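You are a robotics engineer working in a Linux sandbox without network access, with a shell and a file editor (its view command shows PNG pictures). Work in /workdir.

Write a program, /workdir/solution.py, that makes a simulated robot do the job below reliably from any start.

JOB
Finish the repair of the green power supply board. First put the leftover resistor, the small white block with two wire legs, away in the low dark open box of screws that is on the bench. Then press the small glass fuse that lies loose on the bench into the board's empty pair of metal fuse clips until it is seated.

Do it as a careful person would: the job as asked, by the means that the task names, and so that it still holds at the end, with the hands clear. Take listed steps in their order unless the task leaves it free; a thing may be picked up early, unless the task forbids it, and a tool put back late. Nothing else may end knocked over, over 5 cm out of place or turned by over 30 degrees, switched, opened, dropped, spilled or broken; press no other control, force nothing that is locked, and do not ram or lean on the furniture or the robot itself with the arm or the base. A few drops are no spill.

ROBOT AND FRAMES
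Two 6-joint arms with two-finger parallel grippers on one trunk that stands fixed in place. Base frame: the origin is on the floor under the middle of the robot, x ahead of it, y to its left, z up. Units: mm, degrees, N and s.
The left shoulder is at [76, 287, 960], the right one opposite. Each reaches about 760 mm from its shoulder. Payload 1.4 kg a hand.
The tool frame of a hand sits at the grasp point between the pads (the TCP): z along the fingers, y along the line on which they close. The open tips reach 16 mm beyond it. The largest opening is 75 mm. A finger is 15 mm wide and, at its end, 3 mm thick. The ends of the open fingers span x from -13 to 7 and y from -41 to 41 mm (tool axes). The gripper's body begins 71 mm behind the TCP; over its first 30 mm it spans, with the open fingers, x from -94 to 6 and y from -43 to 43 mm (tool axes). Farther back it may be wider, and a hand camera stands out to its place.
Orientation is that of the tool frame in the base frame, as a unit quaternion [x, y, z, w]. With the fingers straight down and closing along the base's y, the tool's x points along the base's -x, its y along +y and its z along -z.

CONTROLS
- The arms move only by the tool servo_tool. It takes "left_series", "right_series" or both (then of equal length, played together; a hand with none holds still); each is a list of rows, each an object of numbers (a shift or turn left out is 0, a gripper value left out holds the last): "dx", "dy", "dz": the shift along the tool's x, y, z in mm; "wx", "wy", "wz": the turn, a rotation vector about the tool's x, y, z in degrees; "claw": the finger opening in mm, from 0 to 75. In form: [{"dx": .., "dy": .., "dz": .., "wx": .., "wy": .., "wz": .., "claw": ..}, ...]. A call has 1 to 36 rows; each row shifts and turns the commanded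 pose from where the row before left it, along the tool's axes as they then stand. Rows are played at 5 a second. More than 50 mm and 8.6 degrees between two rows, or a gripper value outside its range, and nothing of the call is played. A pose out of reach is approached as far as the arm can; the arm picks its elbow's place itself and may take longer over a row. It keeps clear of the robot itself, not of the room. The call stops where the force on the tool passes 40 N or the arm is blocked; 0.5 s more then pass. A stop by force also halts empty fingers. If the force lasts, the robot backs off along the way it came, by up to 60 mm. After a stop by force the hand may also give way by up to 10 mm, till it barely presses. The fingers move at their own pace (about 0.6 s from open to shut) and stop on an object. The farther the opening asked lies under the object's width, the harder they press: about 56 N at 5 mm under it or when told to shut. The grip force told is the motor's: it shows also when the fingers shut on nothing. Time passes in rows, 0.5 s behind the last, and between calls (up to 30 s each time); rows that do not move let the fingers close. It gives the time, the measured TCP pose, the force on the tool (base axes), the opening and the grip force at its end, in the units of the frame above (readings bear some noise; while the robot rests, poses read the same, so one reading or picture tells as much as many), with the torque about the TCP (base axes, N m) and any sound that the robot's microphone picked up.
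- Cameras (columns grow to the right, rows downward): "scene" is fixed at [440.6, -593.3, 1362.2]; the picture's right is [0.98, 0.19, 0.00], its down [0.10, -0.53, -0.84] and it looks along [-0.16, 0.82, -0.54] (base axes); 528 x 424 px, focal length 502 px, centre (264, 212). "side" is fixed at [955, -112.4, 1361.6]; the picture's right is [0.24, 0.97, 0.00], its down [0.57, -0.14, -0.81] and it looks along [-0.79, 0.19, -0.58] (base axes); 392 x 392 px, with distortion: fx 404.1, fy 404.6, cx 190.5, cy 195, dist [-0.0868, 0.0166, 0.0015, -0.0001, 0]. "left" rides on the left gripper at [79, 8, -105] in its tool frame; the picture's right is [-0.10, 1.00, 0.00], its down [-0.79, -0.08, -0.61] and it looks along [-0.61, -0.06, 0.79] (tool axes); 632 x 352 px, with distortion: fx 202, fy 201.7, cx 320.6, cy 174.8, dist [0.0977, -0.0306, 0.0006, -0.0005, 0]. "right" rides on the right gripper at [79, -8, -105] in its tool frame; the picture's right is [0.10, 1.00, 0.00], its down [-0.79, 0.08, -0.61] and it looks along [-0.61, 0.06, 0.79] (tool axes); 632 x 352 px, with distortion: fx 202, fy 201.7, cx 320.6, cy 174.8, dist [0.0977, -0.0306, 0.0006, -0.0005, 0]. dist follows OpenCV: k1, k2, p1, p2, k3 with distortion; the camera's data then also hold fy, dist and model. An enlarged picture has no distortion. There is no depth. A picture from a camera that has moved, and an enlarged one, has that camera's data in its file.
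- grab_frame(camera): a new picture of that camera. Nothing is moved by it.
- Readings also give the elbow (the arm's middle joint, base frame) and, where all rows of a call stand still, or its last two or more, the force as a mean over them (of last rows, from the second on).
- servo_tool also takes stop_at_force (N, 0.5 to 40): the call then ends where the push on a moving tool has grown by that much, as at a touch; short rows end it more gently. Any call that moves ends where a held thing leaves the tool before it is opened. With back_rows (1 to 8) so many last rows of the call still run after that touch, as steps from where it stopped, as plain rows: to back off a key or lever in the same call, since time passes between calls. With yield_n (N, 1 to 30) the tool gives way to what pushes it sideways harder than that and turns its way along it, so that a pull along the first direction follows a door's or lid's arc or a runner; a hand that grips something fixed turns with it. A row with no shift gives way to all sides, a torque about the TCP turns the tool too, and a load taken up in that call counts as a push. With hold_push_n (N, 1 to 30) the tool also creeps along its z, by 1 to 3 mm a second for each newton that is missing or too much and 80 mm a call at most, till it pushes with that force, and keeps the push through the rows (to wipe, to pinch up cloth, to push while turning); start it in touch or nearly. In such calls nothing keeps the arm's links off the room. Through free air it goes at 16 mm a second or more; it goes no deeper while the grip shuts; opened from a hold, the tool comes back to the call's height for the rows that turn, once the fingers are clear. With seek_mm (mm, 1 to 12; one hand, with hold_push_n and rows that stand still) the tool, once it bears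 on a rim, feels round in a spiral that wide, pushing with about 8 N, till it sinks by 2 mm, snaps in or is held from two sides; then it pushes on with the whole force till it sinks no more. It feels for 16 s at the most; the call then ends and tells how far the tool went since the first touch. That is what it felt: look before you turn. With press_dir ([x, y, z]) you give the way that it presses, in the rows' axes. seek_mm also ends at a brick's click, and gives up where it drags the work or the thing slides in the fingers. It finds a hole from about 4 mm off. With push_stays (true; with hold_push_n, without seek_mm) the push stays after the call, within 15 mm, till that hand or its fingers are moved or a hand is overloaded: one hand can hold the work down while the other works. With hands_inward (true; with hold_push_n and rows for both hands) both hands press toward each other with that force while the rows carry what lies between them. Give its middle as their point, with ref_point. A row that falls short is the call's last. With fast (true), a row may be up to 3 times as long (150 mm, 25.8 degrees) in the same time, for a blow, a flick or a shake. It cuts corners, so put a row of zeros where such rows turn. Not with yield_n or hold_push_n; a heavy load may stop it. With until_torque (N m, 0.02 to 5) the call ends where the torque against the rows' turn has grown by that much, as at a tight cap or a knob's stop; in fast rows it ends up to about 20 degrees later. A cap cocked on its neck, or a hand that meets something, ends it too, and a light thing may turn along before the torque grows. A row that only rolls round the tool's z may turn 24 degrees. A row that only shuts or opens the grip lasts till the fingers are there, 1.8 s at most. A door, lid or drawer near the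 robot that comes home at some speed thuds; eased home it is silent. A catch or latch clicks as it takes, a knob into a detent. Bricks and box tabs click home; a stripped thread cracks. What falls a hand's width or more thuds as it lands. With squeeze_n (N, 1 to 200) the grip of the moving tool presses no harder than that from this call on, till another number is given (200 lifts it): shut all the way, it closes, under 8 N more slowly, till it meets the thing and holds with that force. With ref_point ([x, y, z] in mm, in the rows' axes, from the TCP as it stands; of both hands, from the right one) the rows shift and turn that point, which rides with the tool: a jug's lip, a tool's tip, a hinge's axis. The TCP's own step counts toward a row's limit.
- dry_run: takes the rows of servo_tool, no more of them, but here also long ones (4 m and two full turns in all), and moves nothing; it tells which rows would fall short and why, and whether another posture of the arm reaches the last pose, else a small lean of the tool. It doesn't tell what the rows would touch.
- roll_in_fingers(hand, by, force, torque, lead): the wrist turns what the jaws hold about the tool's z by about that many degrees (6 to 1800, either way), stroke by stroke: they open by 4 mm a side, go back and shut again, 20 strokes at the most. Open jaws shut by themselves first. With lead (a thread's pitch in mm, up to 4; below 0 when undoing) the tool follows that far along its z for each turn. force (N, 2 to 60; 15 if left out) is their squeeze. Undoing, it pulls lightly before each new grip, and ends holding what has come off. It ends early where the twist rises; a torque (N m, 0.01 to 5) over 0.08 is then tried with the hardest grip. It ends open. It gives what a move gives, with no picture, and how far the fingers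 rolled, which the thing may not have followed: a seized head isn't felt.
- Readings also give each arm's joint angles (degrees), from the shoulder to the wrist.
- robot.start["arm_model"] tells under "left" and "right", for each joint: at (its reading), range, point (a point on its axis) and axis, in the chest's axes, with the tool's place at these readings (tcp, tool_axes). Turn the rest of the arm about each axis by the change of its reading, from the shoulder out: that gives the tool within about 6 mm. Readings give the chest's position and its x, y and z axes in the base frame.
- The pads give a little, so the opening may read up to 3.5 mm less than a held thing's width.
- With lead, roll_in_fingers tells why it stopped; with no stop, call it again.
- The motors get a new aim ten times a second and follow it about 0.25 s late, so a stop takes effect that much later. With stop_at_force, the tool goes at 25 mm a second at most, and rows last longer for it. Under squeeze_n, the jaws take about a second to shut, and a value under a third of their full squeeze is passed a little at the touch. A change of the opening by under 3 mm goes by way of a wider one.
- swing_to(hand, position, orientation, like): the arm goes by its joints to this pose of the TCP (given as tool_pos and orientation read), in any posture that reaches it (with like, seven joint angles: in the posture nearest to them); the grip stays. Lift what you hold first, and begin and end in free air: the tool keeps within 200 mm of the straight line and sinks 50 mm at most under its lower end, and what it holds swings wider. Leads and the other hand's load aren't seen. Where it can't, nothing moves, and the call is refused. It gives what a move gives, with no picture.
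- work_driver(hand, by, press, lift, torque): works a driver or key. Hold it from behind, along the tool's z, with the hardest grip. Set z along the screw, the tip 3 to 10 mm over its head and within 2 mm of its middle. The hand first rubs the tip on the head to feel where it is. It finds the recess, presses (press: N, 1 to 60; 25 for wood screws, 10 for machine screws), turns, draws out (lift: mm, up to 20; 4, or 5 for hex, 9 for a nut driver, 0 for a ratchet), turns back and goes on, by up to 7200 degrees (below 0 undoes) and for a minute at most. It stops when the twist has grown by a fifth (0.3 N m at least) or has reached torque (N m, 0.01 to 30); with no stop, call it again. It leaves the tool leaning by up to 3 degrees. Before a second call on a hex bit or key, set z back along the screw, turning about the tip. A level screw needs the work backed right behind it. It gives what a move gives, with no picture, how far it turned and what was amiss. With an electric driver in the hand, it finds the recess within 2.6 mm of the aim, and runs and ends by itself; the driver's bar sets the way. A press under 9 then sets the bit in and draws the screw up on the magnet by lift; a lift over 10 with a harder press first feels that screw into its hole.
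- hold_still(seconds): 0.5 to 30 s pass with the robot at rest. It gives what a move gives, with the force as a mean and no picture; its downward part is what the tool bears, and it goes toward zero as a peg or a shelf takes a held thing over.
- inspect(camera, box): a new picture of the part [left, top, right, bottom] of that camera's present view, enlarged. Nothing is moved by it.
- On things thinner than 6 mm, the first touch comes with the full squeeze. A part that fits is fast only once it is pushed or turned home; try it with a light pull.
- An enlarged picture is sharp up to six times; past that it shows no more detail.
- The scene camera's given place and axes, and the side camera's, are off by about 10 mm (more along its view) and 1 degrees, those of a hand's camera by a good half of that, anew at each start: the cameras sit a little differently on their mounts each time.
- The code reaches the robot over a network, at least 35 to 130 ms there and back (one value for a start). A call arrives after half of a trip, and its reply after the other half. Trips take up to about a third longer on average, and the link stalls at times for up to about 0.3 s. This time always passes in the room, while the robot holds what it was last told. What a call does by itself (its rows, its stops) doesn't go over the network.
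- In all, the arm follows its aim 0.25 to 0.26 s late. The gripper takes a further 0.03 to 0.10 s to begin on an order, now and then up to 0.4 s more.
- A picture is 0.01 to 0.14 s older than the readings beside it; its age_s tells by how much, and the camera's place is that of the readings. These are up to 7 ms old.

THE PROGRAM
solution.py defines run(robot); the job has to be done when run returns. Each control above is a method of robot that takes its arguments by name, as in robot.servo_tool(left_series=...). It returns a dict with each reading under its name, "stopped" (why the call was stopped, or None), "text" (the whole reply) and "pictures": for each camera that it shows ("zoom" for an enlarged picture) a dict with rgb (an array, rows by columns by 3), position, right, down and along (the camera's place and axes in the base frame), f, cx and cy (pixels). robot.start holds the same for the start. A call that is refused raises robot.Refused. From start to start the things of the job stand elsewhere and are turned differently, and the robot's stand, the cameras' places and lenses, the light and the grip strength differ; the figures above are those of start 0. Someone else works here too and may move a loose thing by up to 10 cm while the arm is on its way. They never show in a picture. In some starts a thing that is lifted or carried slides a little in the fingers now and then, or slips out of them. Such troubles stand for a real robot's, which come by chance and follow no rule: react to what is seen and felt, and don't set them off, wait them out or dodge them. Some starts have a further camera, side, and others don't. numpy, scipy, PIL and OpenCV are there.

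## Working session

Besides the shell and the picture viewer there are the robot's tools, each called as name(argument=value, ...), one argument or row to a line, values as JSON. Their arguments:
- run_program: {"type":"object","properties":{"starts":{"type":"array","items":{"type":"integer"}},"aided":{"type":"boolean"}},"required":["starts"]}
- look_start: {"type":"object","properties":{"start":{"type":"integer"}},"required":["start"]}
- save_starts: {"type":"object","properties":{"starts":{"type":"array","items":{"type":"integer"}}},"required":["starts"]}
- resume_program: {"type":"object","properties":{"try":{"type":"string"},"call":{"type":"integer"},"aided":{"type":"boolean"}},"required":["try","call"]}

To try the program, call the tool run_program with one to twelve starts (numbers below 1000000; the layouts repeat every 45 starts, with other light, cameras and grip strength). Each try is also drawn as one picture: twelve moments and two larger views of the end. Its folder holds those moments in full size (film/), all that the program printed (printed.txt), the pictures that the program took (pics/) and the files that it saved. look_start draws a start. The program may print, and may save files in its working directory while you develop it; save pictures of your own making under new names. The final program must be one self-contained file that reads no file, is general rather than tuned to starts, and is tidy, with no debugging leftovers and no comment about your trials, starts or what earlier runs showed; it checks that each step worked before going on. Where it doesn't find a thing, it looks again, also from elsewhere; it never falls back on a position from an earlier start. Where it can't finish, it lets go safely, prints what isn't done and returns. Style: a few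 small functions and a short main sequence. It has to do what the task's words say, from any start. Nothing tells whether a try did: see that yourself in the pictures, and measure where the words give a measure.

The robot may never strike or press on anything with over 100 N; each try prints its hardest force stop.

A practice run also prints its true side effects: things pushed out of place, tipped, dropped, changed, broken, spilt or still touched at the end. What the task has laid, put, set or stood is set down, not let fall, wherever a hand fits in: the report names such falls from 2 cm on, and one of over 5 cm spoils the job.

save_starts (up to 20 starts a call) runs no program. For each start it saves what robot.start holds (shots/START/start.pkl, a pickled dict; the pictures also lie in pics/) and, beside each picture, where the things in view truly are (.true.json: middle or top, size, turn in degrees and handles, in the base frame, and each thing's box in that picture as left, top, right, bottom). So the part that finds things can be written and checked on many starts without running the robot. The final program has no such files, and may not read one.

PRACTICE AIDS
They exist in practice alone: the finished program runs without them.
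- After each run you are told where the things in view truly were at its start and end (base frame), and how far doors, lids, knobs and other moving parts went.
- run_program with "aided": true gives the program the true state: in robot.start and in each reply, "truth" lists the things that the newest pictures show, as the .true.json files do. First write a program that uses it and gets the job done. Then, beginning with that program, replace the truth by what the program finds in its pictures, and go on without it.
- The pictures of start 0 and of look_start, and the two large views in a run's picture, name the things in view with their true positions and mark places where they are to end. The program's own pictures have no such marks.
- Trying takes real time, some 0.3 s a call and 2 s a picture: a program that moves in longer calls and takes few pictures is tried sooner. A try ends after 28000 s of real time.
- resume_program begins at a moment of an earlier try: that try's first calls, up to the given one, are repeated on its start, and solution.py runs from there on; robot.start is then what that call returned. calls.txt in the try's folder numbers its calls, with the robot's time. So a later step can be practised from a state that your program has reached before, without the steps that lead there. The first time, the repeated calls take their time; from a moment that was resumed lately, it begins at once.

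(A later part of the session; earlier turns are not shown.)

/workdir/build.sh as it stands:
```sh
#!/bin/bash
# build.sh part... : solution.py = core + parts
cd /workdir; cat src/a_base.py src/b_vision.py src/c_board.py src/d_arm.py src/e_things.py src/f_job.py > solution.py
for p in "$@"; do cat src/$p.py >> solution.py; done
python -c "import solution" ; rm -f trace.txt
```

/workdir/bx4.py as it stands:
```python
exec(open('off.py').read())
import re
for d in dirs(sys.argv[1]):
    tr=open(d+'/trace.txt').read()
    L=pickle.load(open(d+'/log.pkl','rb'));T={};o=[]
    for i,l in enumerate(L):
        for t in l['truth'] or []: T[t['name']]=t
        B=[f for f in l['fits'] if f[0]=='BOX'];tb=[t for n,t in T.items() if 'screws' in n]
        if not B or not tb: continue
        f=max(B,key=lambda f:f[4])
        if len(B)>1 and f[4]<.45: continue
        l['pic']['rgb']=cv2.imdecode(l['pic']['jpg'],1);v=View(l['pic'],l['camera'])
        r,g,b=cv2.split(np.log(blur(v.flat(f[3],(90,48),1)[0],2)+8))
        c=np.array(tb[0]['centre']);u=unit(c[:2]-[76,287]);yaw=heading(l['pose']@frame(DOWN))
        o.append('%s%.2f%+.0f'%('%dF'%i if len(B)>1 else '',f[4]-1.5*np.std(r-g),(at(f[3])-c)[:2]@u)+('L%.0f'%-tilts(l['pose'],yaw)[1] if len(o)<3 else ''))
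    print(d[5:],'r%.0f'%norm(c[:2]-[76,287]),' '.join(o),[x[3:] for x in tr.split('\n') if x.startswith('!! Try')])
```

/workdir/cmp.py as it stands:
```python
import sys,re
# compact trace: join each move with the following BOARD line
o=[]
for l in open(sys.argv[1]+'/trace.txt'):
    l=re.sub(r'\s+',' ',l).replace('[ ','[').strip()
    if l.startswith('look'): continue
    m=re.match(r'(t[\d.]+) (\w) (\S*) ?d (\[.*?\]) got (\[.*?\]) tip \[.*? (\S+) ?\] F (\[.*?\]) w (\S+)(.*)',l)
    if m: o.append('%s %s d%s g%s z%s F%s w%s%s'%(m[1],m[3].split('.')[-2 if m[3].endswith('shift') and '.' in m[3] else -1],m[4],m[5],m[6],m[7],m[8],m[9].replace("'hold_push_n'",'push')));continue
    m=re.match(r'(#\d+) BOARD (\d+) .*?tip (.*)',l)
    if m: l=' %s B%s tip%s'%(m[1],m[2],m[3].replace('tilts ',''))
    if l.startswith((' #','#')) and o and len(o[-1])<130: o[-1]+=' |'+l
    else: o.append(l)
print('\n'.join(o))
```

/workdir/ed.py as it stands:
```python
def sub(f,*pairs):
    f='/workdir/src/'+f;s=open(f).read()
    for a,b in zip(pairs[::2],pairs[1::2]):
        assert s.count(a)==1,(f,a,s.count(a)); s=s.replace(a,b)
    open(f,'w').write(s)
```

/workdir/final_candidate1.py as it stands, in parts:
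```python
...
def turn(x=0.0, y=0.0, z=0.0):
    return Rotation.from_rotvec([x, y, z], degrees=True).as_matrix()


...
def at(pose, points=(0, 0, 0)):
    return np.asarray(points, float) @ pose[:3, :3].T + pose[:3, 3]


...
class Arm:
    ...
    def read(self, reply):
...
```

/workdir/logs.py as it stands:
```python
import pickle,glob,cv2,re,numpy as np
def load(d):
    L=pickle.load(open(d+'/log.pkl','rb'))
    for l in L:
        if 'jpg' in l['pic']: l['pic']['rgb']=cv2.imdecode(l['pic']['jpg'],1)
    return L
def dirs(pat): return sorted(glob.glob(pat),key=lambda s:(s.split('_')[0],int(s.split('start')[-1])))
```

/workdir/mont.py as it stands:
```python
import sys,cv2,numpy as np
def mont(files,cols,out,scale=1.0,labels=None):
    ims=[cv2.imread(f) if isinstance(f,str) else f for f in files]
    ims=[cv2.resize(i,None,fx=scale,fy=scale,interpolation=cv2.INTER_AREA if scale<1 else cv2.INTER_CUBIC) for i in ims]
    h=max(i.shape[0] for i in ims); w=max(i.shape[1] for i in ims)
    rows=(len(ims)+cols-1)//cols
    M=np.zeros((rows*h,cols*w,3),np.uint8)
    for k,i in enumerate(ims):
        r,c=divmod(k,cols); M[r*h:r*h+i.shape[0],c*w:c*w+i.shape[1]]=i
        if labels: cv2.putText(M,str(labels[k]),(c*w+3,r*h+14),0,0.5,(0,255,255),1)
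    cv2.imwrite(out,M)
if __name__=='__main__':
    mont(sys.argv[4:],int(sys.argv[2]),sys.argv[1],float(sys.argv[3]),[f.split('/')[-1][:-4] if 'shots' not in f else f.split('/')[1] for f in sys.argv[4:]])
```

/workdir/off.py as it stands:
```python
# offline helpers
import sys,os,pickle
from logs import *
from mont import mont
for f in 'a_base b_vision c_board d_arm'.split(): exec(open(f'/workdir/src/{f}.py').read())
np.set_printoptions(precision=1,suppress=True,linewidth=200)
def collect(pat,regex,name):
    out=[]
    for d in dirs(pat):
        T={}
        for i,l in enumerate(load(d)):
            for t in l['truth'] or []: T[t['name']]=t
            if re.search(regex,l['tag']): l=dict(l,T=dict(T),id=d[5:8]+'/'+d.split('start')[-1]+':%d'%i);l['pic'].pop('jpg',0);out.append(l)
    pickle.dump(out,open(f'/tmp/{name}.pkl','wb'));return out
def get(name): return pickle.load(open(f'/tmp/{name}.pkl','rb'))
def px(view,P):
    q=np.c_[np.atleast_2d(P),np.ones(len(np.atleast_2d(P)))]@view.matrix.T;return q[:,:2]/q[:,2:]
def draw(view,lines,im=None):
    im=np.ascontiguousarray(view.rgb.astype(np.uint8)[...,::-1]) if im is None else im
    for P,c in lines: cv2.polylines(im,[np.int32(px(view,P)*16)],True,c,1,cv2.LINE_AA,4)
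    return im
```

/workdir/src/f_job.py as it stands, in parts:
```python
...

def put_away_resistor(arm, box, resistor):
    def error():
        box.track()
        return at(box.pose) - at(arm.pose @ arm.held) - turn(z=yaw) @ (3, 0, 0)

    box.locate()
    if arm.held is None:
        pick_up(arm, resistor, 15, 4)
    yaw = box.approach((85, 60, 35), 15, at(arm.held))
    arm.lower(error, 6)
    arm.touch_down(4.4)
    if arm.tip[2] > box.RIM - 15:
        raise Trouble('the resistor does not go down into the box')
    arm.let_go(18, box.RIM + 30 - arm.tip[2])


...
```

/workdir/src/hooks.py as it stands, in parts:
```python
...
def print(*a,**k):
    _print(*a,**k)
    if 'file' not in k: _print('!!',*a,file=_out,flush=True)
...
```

run_program(
  starts=[41,86,131,176,76,91],
  aided=true,
)

```text
start 41: the program ran to its end; ended at 88 s after 114 calls; force stops 0; side effects: none; picture: runs/062_start41/film.png
truly, at the start (base frame, mm): power resistor middle [455.0, 107.0, 784.0], turned 72.0 degrees; box of wood screws middle [605.0, 192.0, 806.0], turned -159.0 degrees; power supply board middle [536.0, -91.0, 813.0], turned 118.0 degrees; fan rotor middle [531.0, -94.0, 797.0], turned to -0.0 degrees (shut 0.0, open 360.0); board wire middle [536.0, 15.0, 792.0]; board wire middle [545.0, 15.0, 792.0]
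truly, at the end (base frame, mm): power resistor middle [619.0, 193.0, 787.0], turned -157.0 degrees; box of wood screws middle [605.0, 191.0, 806.0], turned -158.0 degrees; power supply board middle [536.0, -91.0, 813.0], turned 118.0 degrees
truly, parts that move: fan rotor turns from 0 (shut) to 360 (open) degrees: -0 at the start, -0 to -0 on the way, -0 at the end; left bench drawer slides from 0 (shut) to 300 (open) mm: 0 at the start, 0 to 0 on the way, 0 at the end; air heat knob turns from 0 (shut) to 270 (open) degrees: 0 at the start, 0 to 0 on the way, 0 at the end; air switch turns from -12 (shut) to 12 (open) degrees: -12 at the start, -12 to -12 on the way, -12 at the end; air flow knob turns from 0 (shut) to 270 (open) degrees: 135 at the start, 135 to 135 on the way, 135 at the end; iron switch turns from -12 (shut) to 12 (open) degrees: -12 at the start, -12 to -12 on the way, -12 at the end; iron heat knob turns from 0 (shut) to 270 (open) degrees: 0 at the start, 0 to 0 on the way, 0 at the end
Giving up, as dev: resistor only.
Not done: seat the fuse

start 86: the program ran to its end; ended at 85 s after 104 calls; force stops 0; side effects: none; picture: runs/062_start86/film.png
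truly, at the start (base frame, mm): power resistor middle [455.0, 107.0, 784.0], turned 72.0 degrees; box of wood screws middle [605.0, 192.0, 806.0], turned -159.0 degrees; power supply board middle [536.0, -91.0, 813.0], turned 118.0 degrees; glass fuse middle [490.0, -230.0, 783.0], turned -90.0 degrees; fan rotor middle [531.0, -94.0, 797.0], turned to -0.0 degrees (shut 0.0, open 360.0); board wire middle [536.0, 15.0, 792.0]; board wire middle [545.0, 15.0, 792.0]
truly, at the end (base frame, mm): power resistor middle [612.0, 195.0, 787.0], turned -158.0 degrees; box of wood screws middle [605.0, 192.0, 806.0], turned -159.0 degrees; power supply board middle [536.0, -91.0, 813.0], turned 118.0 degrees; glass fuse middle [490.0, -230.0, 783.0], turned -90.0 degrees
truly, parts that move: fan rotor turns from 0 (shut) to 360 (open) degrees: -0 at the start, -0 to -0 on the way, -0 at the end; left bench drawer slides from 0 (shut) to 300 (open) mm: 0 at the start, 0 to 0 on the way, 0 at the end; air heat knob turns from 0 (shut) to 270 (open) degrees: 0 at the start, 0 to 0 on the way, 0 at the end; air flow knob turns from 0 (shut) to 270 (open) degrees: 135 at the start, 135 to 135 on the way, 135 at the end; air switch turns from -12 (shut) to 12 (open) degrees: -12 at the start, -12 to -12 on the way, -12 at the end
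Giving up, as dev: resistor only.
Not done: seat the fuse

start 131: the program ran to its end; ended at 81 s after 104 calls; force stops 0; side effects: none; picture: runs/062_start131/film.png
truly, at the start (base frame, mm): power resistor middle [455.0, 107.0, 784.0], turned 72.0 degrees; box of wood screws middle [605.0, 192.0, 806.0], turned -159.0 degrees; power supply board middle [536.0, -91.0, 813.0], turned 118.0 degrees; glass fuse middle [490.0, -230.0, 783.0], turned -90.0 degrees; fan rotor middle [531.0, -94.0, 797.0], turned to -0.0 degrees (shut 0.0, open 360.0); board wire middle [536.0, 15.0, 792.0]; board wire middle [545.0, 15.0, 792.0]
truly, at the end (base frame, mm): power resistor middle [618.0, 195.0, 787.0], turned -158.0 degrees; box of wood screws middle [605.0, 192.0, 806.0], turned -159.0 degrees; power supply board middle [536.0, -91.0, 813.0], turned 118.0 degrees; glass fuse middle [490.0, -230.0, 783.0], turned -90.0 degrees
truly, parts that move: fan rotor turns from 0 (shut) to 360 (open) degrees: -0 at the start, -0 to -0 on the way, -0 at the end; left bench drawer slides from 0 (shut) to 300 (open) mm: 0 at the start, 0 to 0 on the way, 0 at the end; air heat knob turns from 0 (shut) to 270 (open) degrees: 0 at the start, 0 to 0 on the way, 0 at the end; iron heat knob turns from 0 (shut) to 270 (open) degrees: 0 at the start, 0 to 0 on the way, 0 at the end; air switch turns from -12 (shut) to 12 (open) degrees: -12 at the start, -12 to -12 on the way, -12 at the end; air flow knob turns from 0 (shut) to 270 (open) degrees: 135 at the start, 135 to 135 on the way, 135 at the end
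Giving up, as dev: resistor only.
Not done: seat the fuse

start 176: the program ran to its end; ended at 86 s after 111 calls; force stops 0; side effects: none; picture: runs/062_start176/film.png
truly, at the start (base frame, mm): power resistor middle [455.0, 107.0, 784.0], turned 72.0 degrees; box of wood screws middle [605.0, 192.0, 806.0], turned -159.0 degrees; power supply board middle [536.0, -91.0, 813.0], turned 118.0 degrees; fan rotor middle [531.0, -94.0, 797.0], turned to -0.0 degrees (shut 0.0, open 360.0); board wire middle [536.0, 15.0, 792.0]; board wire middle [545.0, 16.0, 792.0]
truly, at the end (base frame, mm): power resistor middle [613.0, 193.0, 787.0], turned -158.0 degrees; box of wood screws middle [605.0, 192.0, 806.0], turned -159.0 degrees; power supply board middle [536.0, -91.0, 813.0], turned 118.0 degrees
truly, parts that move: fan rotor turns from 0 (shut) to 360 (open) degrees: -0 at the start, -0 to -0 on the way, -0 at the end; left bench drawer slides from 0 (shut) to 300 (open) mm: 0 at the start, 0 to 0 on the way, 0 at the end; air heat knob turns from 0 (shut) to 270 (open) degrees: 0 at the start, 0 to 0 on the way, 0 at the end; air flow knob turns from 0 (shut) to 270 (open) degrees: 135 at the start, 135 to 135 on the way, 135 at the end; iron heat knob turns from 0 (shut) to 270 (open) degrees: 0 at the start, 0 to 0 on the way, 0 at the end; air switch turns from -12 (shut) to 12 (open) degrees: -12 at the start, -12 to -12 on the way, -12 at the end; iron switch turns from -12 (shut) to 12 (open) degrees: -12 at the start, -12 to -12 on the way, -12 at the end
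Giving up, as dev: resistor only.
Not done: seat the fuse

start 76: the program ran to its end; ended at 92 s after 109 calls; force stops 0; side effects: none; picture: runs/062_start76/film.png
truly, at the start (base frame, mm): power resistor middle [376.0, -40.0, 784.0], turned 87.0 degrees; box of wood screws middle [576.0, 75.0, 806.0], turned 39.0 degrees; power supply board middle [488.0, -107.0, 814.0], turned -73.0 degrees; glass fuse middle [440.0, -230.0, 783.0], turned -90.0 degrees; fan rotor middle [494.0, -106.0, 797.0], turned to -0.0 degrees (shut 0.0, open 360.0); board wire middle [519.0, -173.0, 792.0]
truly, at the end (base frame, mm): power resistor middle [586.0, 76.0, 787.0], turned -135.0 degrees; box of wood screws middle [575.0, 76.0, 806.0], turned 39.0 degrees; power supply board middle [488.0, -107.0, 814.0], turned -73.0 degrees; glass fuse middle [440.0, -230.0, 783.0], turned -90.0 degrees; board wire middle [519.0, -173.0, 792.0]; fan rotor middle [494.0, -106.0, 797.0], turned to -0.0 degrees (shut 0.0, open 360.0); right bench drawer middle [531.0, -425.0, 666.0], slid to 0.0 (shut 0.0, open 300.0)
truly, parts that move: fan rotor turns from 0 (shut) to 360 (open) degrees: -0 at the start, -0 to -0 on the way, -0 at the end; right bench drawer slides from 0 (shut) to 300 (open) mm: 0 at the start, 0 to 0 on the way, 0 at the end; left bench drawer slides from 0 (shut) to 300 (open) mm: 0 at the start, 0 to 0 on the way, 0 at the end; range dial turns from 0 (shut) to 324 (open) degrees: 252 at the start, 252 to 252 on the way, 252 at the end; air heat knob turns from 0 (shut) to 270 (open) degrees: 0 at the start, 0 to 0 on the way, 0 at the end; air flow knob turns from 0 (shut) to 270 (open) degrees: 135 at the start, 135 to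 135 on the way, 135 at the end; air switch turns from -12 (shut) to 12 (open) degrees: -12 at the start, -12 to -12 on the way, -12 at the end; iron switch turns from -12 (shut) to 12 (open) degrees: -12 at the start, -12 to -12 on the way, -12 at the end
Giving up, as dev: resistor only.
Not done: seat the fuse

start 91: the program ran to its end; ended at 81 s after 107 calls; force stops 0; side effects: none; picture: runs/062_start91/film.png
truly, at the start (base frame, mm): power resistor middle [424.0, 61.0, 784.0], turned 142.0 degrees; box of wood screws middle [579.0, 188.0, 806.0], turned -82.0 degrees; power supply board middle [587.0, -22.0, 813.0], turned 55.0 degrees; fan rotor middle [582.0, -18.0, 797.0], turned to -0.0 degrees (shut 0.0, open 360.0)
truly, at the end (base frame, mm): power resistor middle [581.0, 186.0, 787.0], turned 99.0 degrees; box of wood screws middle [578.0, 188.0, 806.0], turned -82.0 degrees; power supply board middle [587.0, -22.0, 813.0], turned 55.0 degrees
truly, parts that move: fan rotor turns from 0 (shut) to 360 (open) degrees: -0 at the start, -0 to -0 on the way, -0 at the end; left bench drawer slides from 0 (shut) to 300 (open) mm: 0 at the start, 0 to 0 on the way, 0 at the end; air heat knob turns from 0 (shut) to 270 (open) degrees: 0 at the start, 0 to 0 on the way, 0 at the end; air flow knob turns from 0 (shut) to 270 (open) degrees: 135 at the start, 135 to 135 on the way, 135 at the end; iron heat knob turns from 0 (shut) to 270 (open) degrees: 0 at the start, 0 to 0 on the way, 0 at the end; air switch turns from -12 (shut) to 12 (open) degrees: -12 at the start, -12 to -12 on the way, -12 at the end; iron switch turns from -12 (shut) to 12 (open) degrees: -12 at the start, -12 to -12 on the way, -12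 at the end
Giving up, as dev: resistor only.
Not done: seat the fuse
```

```bash
cd /workdir; python bx4.py 'runs/062_*'; for s in 41 131 91; do python cmp.py runs/062_start$s | grep -v '^#' | awk '/BOX/{c++} /RESISTOR/{r=1} r&&/BOX/{p=1} p' | head -17 | cut -c1-150; echo; done; python - <<'E'
exec(open('/workdir/off.py').read())
L=pickle.load(open('runs/062_start41/log.pkl','rb'));print([i for i,l in enumerate(L) if l['fits'] and l['fits'][0][0]=='BOX'])
E
```

```text
062_start41 r537 3F0.40+5L3 6F0.55+17L15 0.53+13L23 0.55+10 0.51+9 0.51+9 0.51+11 0.48+7 0.53+10 0.52+11 0.48+7 0.49+9 []
062_start76 r543 3F0.36-26L3 6F0.51-6L15 0.59-3L22 0.59+3 0.50+1 0.52+2 0.45+1 0.51+6 0.48+3 0.53+7 0.49+3 0.52+4 0.49+4 []
062_start86 r537 3F0.38-17L3 6F0.57+13L17 0.52+15L23 0.54+11 0.50+14 0.51+14 0.47+12 0.46+7 0.48+10 []
062_start91 r513 3F0.53-2L3 0.60-10L18 0.55-4L18 0.50-1 0.50-1 0.48-2 0.49-2 0.49-2 0.48-0 0.46-2 0.46-1 0.46-1 0.47-2 []
062_start131 r537 3F0.38-20L3 6F0.53+18L15 0.52+16L24 0.52+16 0.43+14 0.44+14 0.48+9 0.48+8 0.48+9 []
062_start176 r537 3F0.38+7L3 6F0.54+18L15 0.51+15L24 0.54+13 0.48+7 0.48+7 0.49+11 0.53+11 0.48+13 0.46+8 0.46+9 []
t64.2 go d[118.3 81.5 13.9] g[117.4 81.9 26.9] z925.6 F[8.9 -1.6 2.3] w9.0 |#41 BOX 0.57 [618.2 190.9 836.3] yaw 19.6 moved [-4.1 -3.7 4.3] tool [7.3 
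t65.4 go d[16.5 -0.4 -37.7] g[14.3 -1.2 -40.1] z885.2 F[6.3 -2.5 1.9] w9.0 |#42 BOX 0.59 [614.8 189.6 834.6] yaw 21.8 moved [-3.4 -1.3 2.6] tool [7.8 
t66.4 go d[17.5 5.5 -22.6] g[16.9 3.8 -18.3] z866.8 F[-12.9 2.8 -2.2] w9.0 |#43 BOX 0.56 [613.7 188.4 834.6] yaw 22.6 moved [-1.1 -1.2 2.6] tool [19.3
t67.5 lower d[-1.8 -0.5 -8.5] g[-1.3 -1.2 -19.1] z848.6 F[11.2 -3.6 1.2] w9.0 |#45 BOX 0.58 [615.3 188.8 841.3] yaw 22.4 moved [1.4 0.1 9.3] tool [4.3
t68.5 lower d[0.4 -0.4 -3.5] g[0.5 -0.9 -3.8] z843.7 F[10.2 -2.8 0.6] w9.0 |#46 BOX 0.55 [611.3 187.1 844.2] yaw 22.7 moved [-4. -1.7 12.2] tool [6. -
t69.5 lower d[-2.4 -1.1 -3. ] g[-2.2 -1. -4.3] z839.7 F[12.6 -2.9 1.1] w9.0 |#47 BOX 0.59 [614.3 187.6 840.9] yaw 21.7 moved [3. 0.5 8.9] tool [0.8 -1
t70.4 lower d[0.9 -0.7 -3. ] g[0.5 -0.8 -0.5] z839.2 F[2.6 -1.8 0.4] w9.0 |#48 BOX 0.58 [615.7 188.4 839.7] yaw 21.5 moved [1.4 0.9 7.7] tool [0.2 -1.
t71.4 lower d[1.4 -0.2 -3. ] g[3.2 -1.2 4.3] z843.7 F[-4.8 1.1 -0.3] w9.0 |#49 BOX 0.55 [611.2 186.7 842.4] yaw 22.7 moved [-4.5 -1.7 10.4] tool [8.1 
t72.4 lower d[-3.4 -0.8 -3. ] g[-4.4 -0.2 -14. ] z830.1 F[7.7 -1.5 0.5] w9.0 |#50 BOX 0.56 [613.4 187.4 841.8] yaw 22.3 moved [2.2 0.6 9.8] tool [-3.4
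t77.7 touch_down d[0. 0. 0.] g[7.1 -3.1 -39.3] z791.1 F[10.8 -3.2 4.1] w9.0 {push: 3}
t78.5 touch_down d[0. 0. 7.5] g[0. 1.4 0.2] z791.3 F[-12. 3.5 1.5] w9.0
t79.9 grip d[0. 0. 0.] g[0.4 -0.7 0.3] z791.6 F[-7.7 2. 1.3] w18.0
t80.7 lift d[3. -0.6 14. ] g[1.3 -1. 13.6] z805.2 F[-7.2 1. -0.1] w18.0
t82.0 lift d[0. 0. 57.1] g[3.1 -0.4 59.5] z864.7 F[-12.2 2.8 -1.6] w18.0
t83.0 go d[-1.4 -1.3 35.2] g[-3.9 -0.4 23.3] z888.1 F[11. -2. 1.9] w18.0
t86.6 go d[-357.9 217.3 110.7] g[-357.7 214.8 110.7] z999.9 F[3.7 0.1 1.4] w18.0
!! Giving up, as dev: resistor only.

t60.1 go d[117.6 77.2 10. ] g[117.9 73.8 22.2] z924.5 F[7.2 -2.4 1.9] w8.7 |#39 BOX 0.57 [620.9 190.4 836. ] yaw 19.5 moved [-2.2 -1.8 4. ] tool [5.4 
t61.3 go d[16. 5.2 -37.6] g[14.7 4.8 -32.7] z892.2 F[-13.4 3.2 -2.8] w8.7 |#40 BOX 0.59 [621.4 190.4 835.5] yaw 21.1 moved [0.6 -0. 3.5] tool [7.3 2.4
t62.5 go d[19.6 6.6 -30. ] g[17.2 5.4 -34.3] z857.7 F[-8.1 1.6 -0.6] w8.7 |#41 BOX 0.51 [619.1 189. 841.1] yaw 21.8 moved [-2.4 -1.4 9.1] tool [11.2 0
t63.6 lower d[-2.2 -0.9 -6.3] g[-3.1 0.1 -20.8] z837.4 F[14.4 -3.3 -0.7] w8.7 |#43 BOX 0.55 [613.4 187.4 842.6] yaw 21.6 moved [-5.2 -1.7 10.6] tool [
t64.5 lower d[-3.4 -2.3 -3. ] g[-2.4 -0.8 -0.5] z837. F[10.4 -2.1 -0.2] w8.7 |#44 BOX 0.56 [611.8 186.5 843.6] yaw 21.5 moved [-1.6 -0.8 11.6] tool [4
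t65.5 lower d[-3.2 -2.5 -3. ] g[-3.8 -1.7 -5.7] z831.7 F[10. -2.2 -0.1] w8.7 |#45 BOX 0.55 [612.9 186.1 841.7] yaw 21.2 moved [1.1 -0.4 9.7] tool [-1.
t70.6 touch_down d[0. 0. 0.] g[6.1 -2. -41.4] z790.8 F[5.9 -1.6 4.4] w8.7 {push: 3}
t71.3 touch_down d[0. 0. 7.5] g[-0.2 -0.2 0.7] z791.5 F[4.1 -0.5 2.7] w8.7
t72.7 grip d[0. 0. 0.] g[0.5 -0.6 0.3] z791.8 F[0.2 -0.9 0.8] w17.7
t73.5 lift d[3.1 -0.7 14. ] g[2.5 -0.5 14.7] z806.5 F[-7.4 1.5 -0.6] w17.7
t74.8 lift d[0. 0. 55.8] g[-0.9 0.2 53.8] z860.3 F[-14.1 3.5 -1.3] w17.7
t75.8 go d[-1.3 -1.1 39.6] g[-1.5 0.5 25.9] z886.2 F[12.7 -2. 1.3] w17.7
t79.5 go d[-356.9 215. 112.5] g[-355.7 211.9 115.9] z1003.3 F[4.8 1.8 3.7] w17.7
!! Giving up, as dev: resistor only.
t80.3 go d[-1.2 3.1 -3.4] g[-2.4 2.5 -1.2] z1002.2 F[-0.4 -0.7 0.8] w17.7
t81.1 go d[-1.4 0.6 0.4] g[-1.4 -0.2 0.3] z999.9 F[2.8 -1.6 2. ] w75.0
!! Not done: seat the fuse

t54.8 go d[146.7 165.1 12.1] g[147.5 164.8 25.5] z925.6 F[9.2 -1.2 2.9] w8.8 |#32 BOX 0.69 [568.6 187.2 820. ] yaw 100.8 moved [-9.4 -7.2 -12. ] tool 
t55.9 go d[-7.7 -27.6 -38.8] g[-7.2 -26.5 -34.3] z891.8 F[-0.8 0. 1.3] w8.8 |#33 BOX 0.61 [575.3 191.1 824.8] yaw 101.0 moved [6.7 3.9 -7.2] tool [7. 
t57.1 go d[9.7 -17.3 -29.4] g[8.7 -17.9 -29.9] z861.7 F[-4.6 1.1 0.8] w8.8 |#34 BOX 0.59 [578.5 188.1 827.5] yaw 101.3 moved [3.2 -3. -4.5] tool [11.8
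t58.2 lower d[2.3 0.4 -7.1] g[3.4 -1. -6.3] z855.3 F[8.2 -0.1 1.6] w8.8 |#36 BOX 0.57 [577.8 192.3 831.3] yaw 98.6 moved [-0.7 3.7 -0.7] tool [13.8 -0
t59.1 lower d[-0.2 3. -5.3] g[-2.2 1.3 -9. ] z845.6 F[0.2 -0.3 0.6] w8.8 |#37 BOX 0.57 [578.1 192.4 828. ] yaw 100.1 moved [0.3 0.1 -4. ] tool [10. 1.
t60.1 lower d[1.2 2. -3.1] g[0.5 0.8 -0.1] z845.4 F[-4.9 -0.4 0.8] w8.8 |#38 BOX 0.56 [578.4 195.9 829.1] yaw 99.8 moved [0.3 3.5 -2.9] tool [11.8 2. 
t61.0 lower d[1.1 3.5 -3. ] g[1.2 2. -1.1] z844.1 F[3.8 -1.6 1.8] w8.8 |#39 BOX 0.56 [579.5 192. 828.9] yaw 100.5 moved [1.1 -3.9 -3.1] tool [5.7 -0.3
t61.9 lower d[0.5 -0.4 -3. ] g[1.3 -0.6 -2. ] z842. F[0.3 -1.3 1.7] w8.8 |#40 BOX 0.53 [578.4 195.3 827.2] yaw 100.9 moved [-1.1 3.3 -4.8] tool [9.5 -
t62.8 lower d[-1. 1.9 -3. ] g[-2.5 1.6 -6.9] z834.8 F[-0.8 0. 0.4] w8.8 |#41 BOX 0.53 [578.4 192. 828.3] yaw 102.1 moved [-0. -3.2 -3.7] tool [1.5 -0.
t63.8 lower d[0.4 -1.3 -3. ] g[1. -0.8 0.1] z834.4 F[0.3 -0.1 1.2] w8.8 |#42 BOX 0.53 [578.2 191.1 827.9] yaw 101.6 moved [-0.2 -1. -4.1] tool [1.3 -1
t64.8 lower d[-0.3 -1.6 -3. ] g[-0.2 -1.8 -3.9] z830.3 F[-11. 1.6 -1.9] w8.8 |#43 BOX 0.53 [577.8 191.3 828.8] yaw 101.4 moved [-0.3 0.2 -3.2] tool [1
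t69.9 touch_down d[0. 0. 0.] g[2.1 -0.6 -49.3] z781. F[1.2 0.1 5. ] w8.8 {push: 3}
t70.6 touch_down d[0. 0. 7.5] g[0.3 0.9 0.7] z781.7 F[3.5 -0.8 1.6] w8.8
t72.2 grip d[0. 0. 0.] g[1.8 -1.1 0.6] z782.4 F[-0.5 0.7 1.2] w17.8
t73.0 lift d[2.6 -0.5 14. ] g[-2.3 0.6 7.8] z790.2 F[-11.9 1.8 0.1] w17.8
t74.3 lift d[0. 0. 72.5] g[-3.6 0.9 62.1] z852.3 F[8.1 -1. -0.8] w17.8
t75.1 lift d[0. 0. 10.3] g[2.5 -1. 9.1] z861.4 F[2.9 -0.3 -1.6] w17.8

[3, 4, 6, 41, 42, 43, 44, 45, 46, 47, 48, 49, 50]
```

```bash
cd /workdir; grep -rl "truly" runs/062_start41 | head; python - <<'E'
import numpy as np
# box x,y,yaw, resistor x,y (runs 061, 062)
D=[(605,192,-159,613,194),(605,192,-159,611,195),(604,207,18,615,210),(579,188,-82,583,184),(593,167,-26,594,165),(575,76,39,585,77),(542,257,-34,549,254),(365,267,169,371,266),(585,343,110,594,336),
(605,191,-158,619,193),(605,192,-159,612,195),(605,192,-159,618,195),(605,192,-159,613,193),(575,76,39,586,76),(578,188,-82,581,186)]
for x,y,a,u,v in D:
    o=np.array([x-76,y-287.]);o/=np.linalg.norm(o);h=np.array([np.cos(np.radians(a)),np.sin(np.radians(a))]);h*=np.sign(h@o);d=np.array([u-x,v-y]);n=np.array([-h[1],h[0]]);n*=np.sign(n@o)
    print('out %+.0f | along %+.0f across(outward side) %+.0f | angle %.0f'%(d@o,d@h,d@n,np.degrees(np.arccos(h@o))))
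E
```

```text
out +8 | along +8 across(outward side) +1 | angle 31
out +5 | along +7 across(outward side) -1 | angle 31
out +10 | along +11 across(outward side) +1 | angle 27
out +5 | along +5 across(outward side) +3 | angle 71
out +1 | along +2 across(outward side) -1 | angle 13
out +9 | along +8 across(outward side) +6 | angle 62
out +7 | along +7 across(outward side) +1 | angle 30
out +6 | along +6 across(outward side) +0 | angle 7
out +8 | along +10 across(outward side) +6 | angle 76
out +13 | along +14 across(outward side) +3 | angle 32
out +6 | along +8 across(outward side) -0 | angle 31
out +12 | along +13 across(outward side) +2 | angle 31
out +8 | along +8 across(outward side) +2 | angle 31
out +10 | along +9 across(outward side) +7 | angle 62
out +3 | along +2 across(outward side) +3 | angle 71
```

```bash
cd /workdir; python - <<'E'
import ed
ed.sub('f_job.py',"        return at(box.pose) - at(arm.pose @ arm.held) - turn(z=yaw) @ (3, 0, 0)",
"        return at(box.pose) - at(arm.pose @ arm.held) - turn(z=yaw) @ (6, 0, 0) - 4 * arm.outward",
'''def put_away_resistor(arm, box, resistor):
''','''def put_away_resistor(arm, box, resistor):
    """Aim short of the box's middle, as the hand drifts outward while it creeps down."""
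''')
E
./build.sh; cp solution.py final_candidate2.py; diff final_candidate1.py solution.py; awk 'length>125' solution.py | wc -l
```

```text
512c512
<     GRIP_TURN = 0
---
>     GRIP_TURN, SLANT = 0, 0
546c546,547
<             self.arm.go(at(self.pose) + height * UP, yaw, lean, point, claw)
---
>             hover = turn(z=yaw) @ (self.SLANT * (heights[-1] - height), 0, height)
>             self.arm.go(at(self.pose) + hover, yaw, lean, point, claw)
553c554,562
<     NAME, AREA, RIM = 'box', (400, 220), BENCH + 52
---
>     NAME, AREA, RIM = 'box', (430, 220), BENCH + 52
>     VIEWPOINTS = [(0, 0), (90, 70), (90, -70), (-80, 0), (0, 140), (0, -140)]
>     SLANT = .8    # from high above, a leaning hand's camera loses sight of the near rim
> 
>     def fit(self, view, guess, *spreads):
>         """The box's pose, laid level, and a mark that falls with any colour inside the rim."""
>         pose, mark = view.fit(BOX, guess, *spreads)
>         red, green, _ = cv2.split(np.log(blur(view.flat(pose, (90, 48), 1)[0], 2) + 8))
>         return frame(turn(z=heading(pose)), (*at(pose)[:2], self.RIM)), mark - 1.5 * np.std(red - green)
560,567c569,574
<                 pose, mark = view.fit(BOX, frame(turn(z=yaw), spot + 22 * UP), 25, 20, (5, 5, 25))
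<                 fits.append((view.at_height(self.RIM, pose), mark))
<         return best_of(fits, .56)
< 
<     def track(self, reach=12):
<         view = self.arm.look(at(self.pose), 1.5)
<         pose, mark = view.fit(BOX, self.pose, max(reach, 12), 12, (6, 6, 8))
<         self.keep(view.at_height(self.RIM, pose), mark > .4)
---
>                 fits.append(self.fit(view, frame(turn(z=yaw), spot + 22 * UP), 25, 20, (5, 5, 25)))
>         return best_of(fits, .47)
> 
>     def track(self, reach=22):
>         pose, mark = self.fit(self.arm.look(at(self.pose), 1.5), self.pose, max(reach, 22), 12, (6, 6, 8))
>         self.keep(pose, mark > .35)
698a706
>     """Aim short of the box's middle, as the hand drifts outward while it creeps down."""
701c709
<         return at(box.pose) - at(arm.pose @ arm.held) - turn(z=yaw) @ (3, 0, 0)
---
>         return at(box.pose) - at(arm.pose @ arm.held) - turn(z=yaw) @ (6, 0, 0) - 4 * arm.outward
706c714
<     yaw = box.approach((85, 40), 15, at(arm.held))
---
>     yaw = box.approach((85, 60, 35), 15, at(arm.held))
1
```

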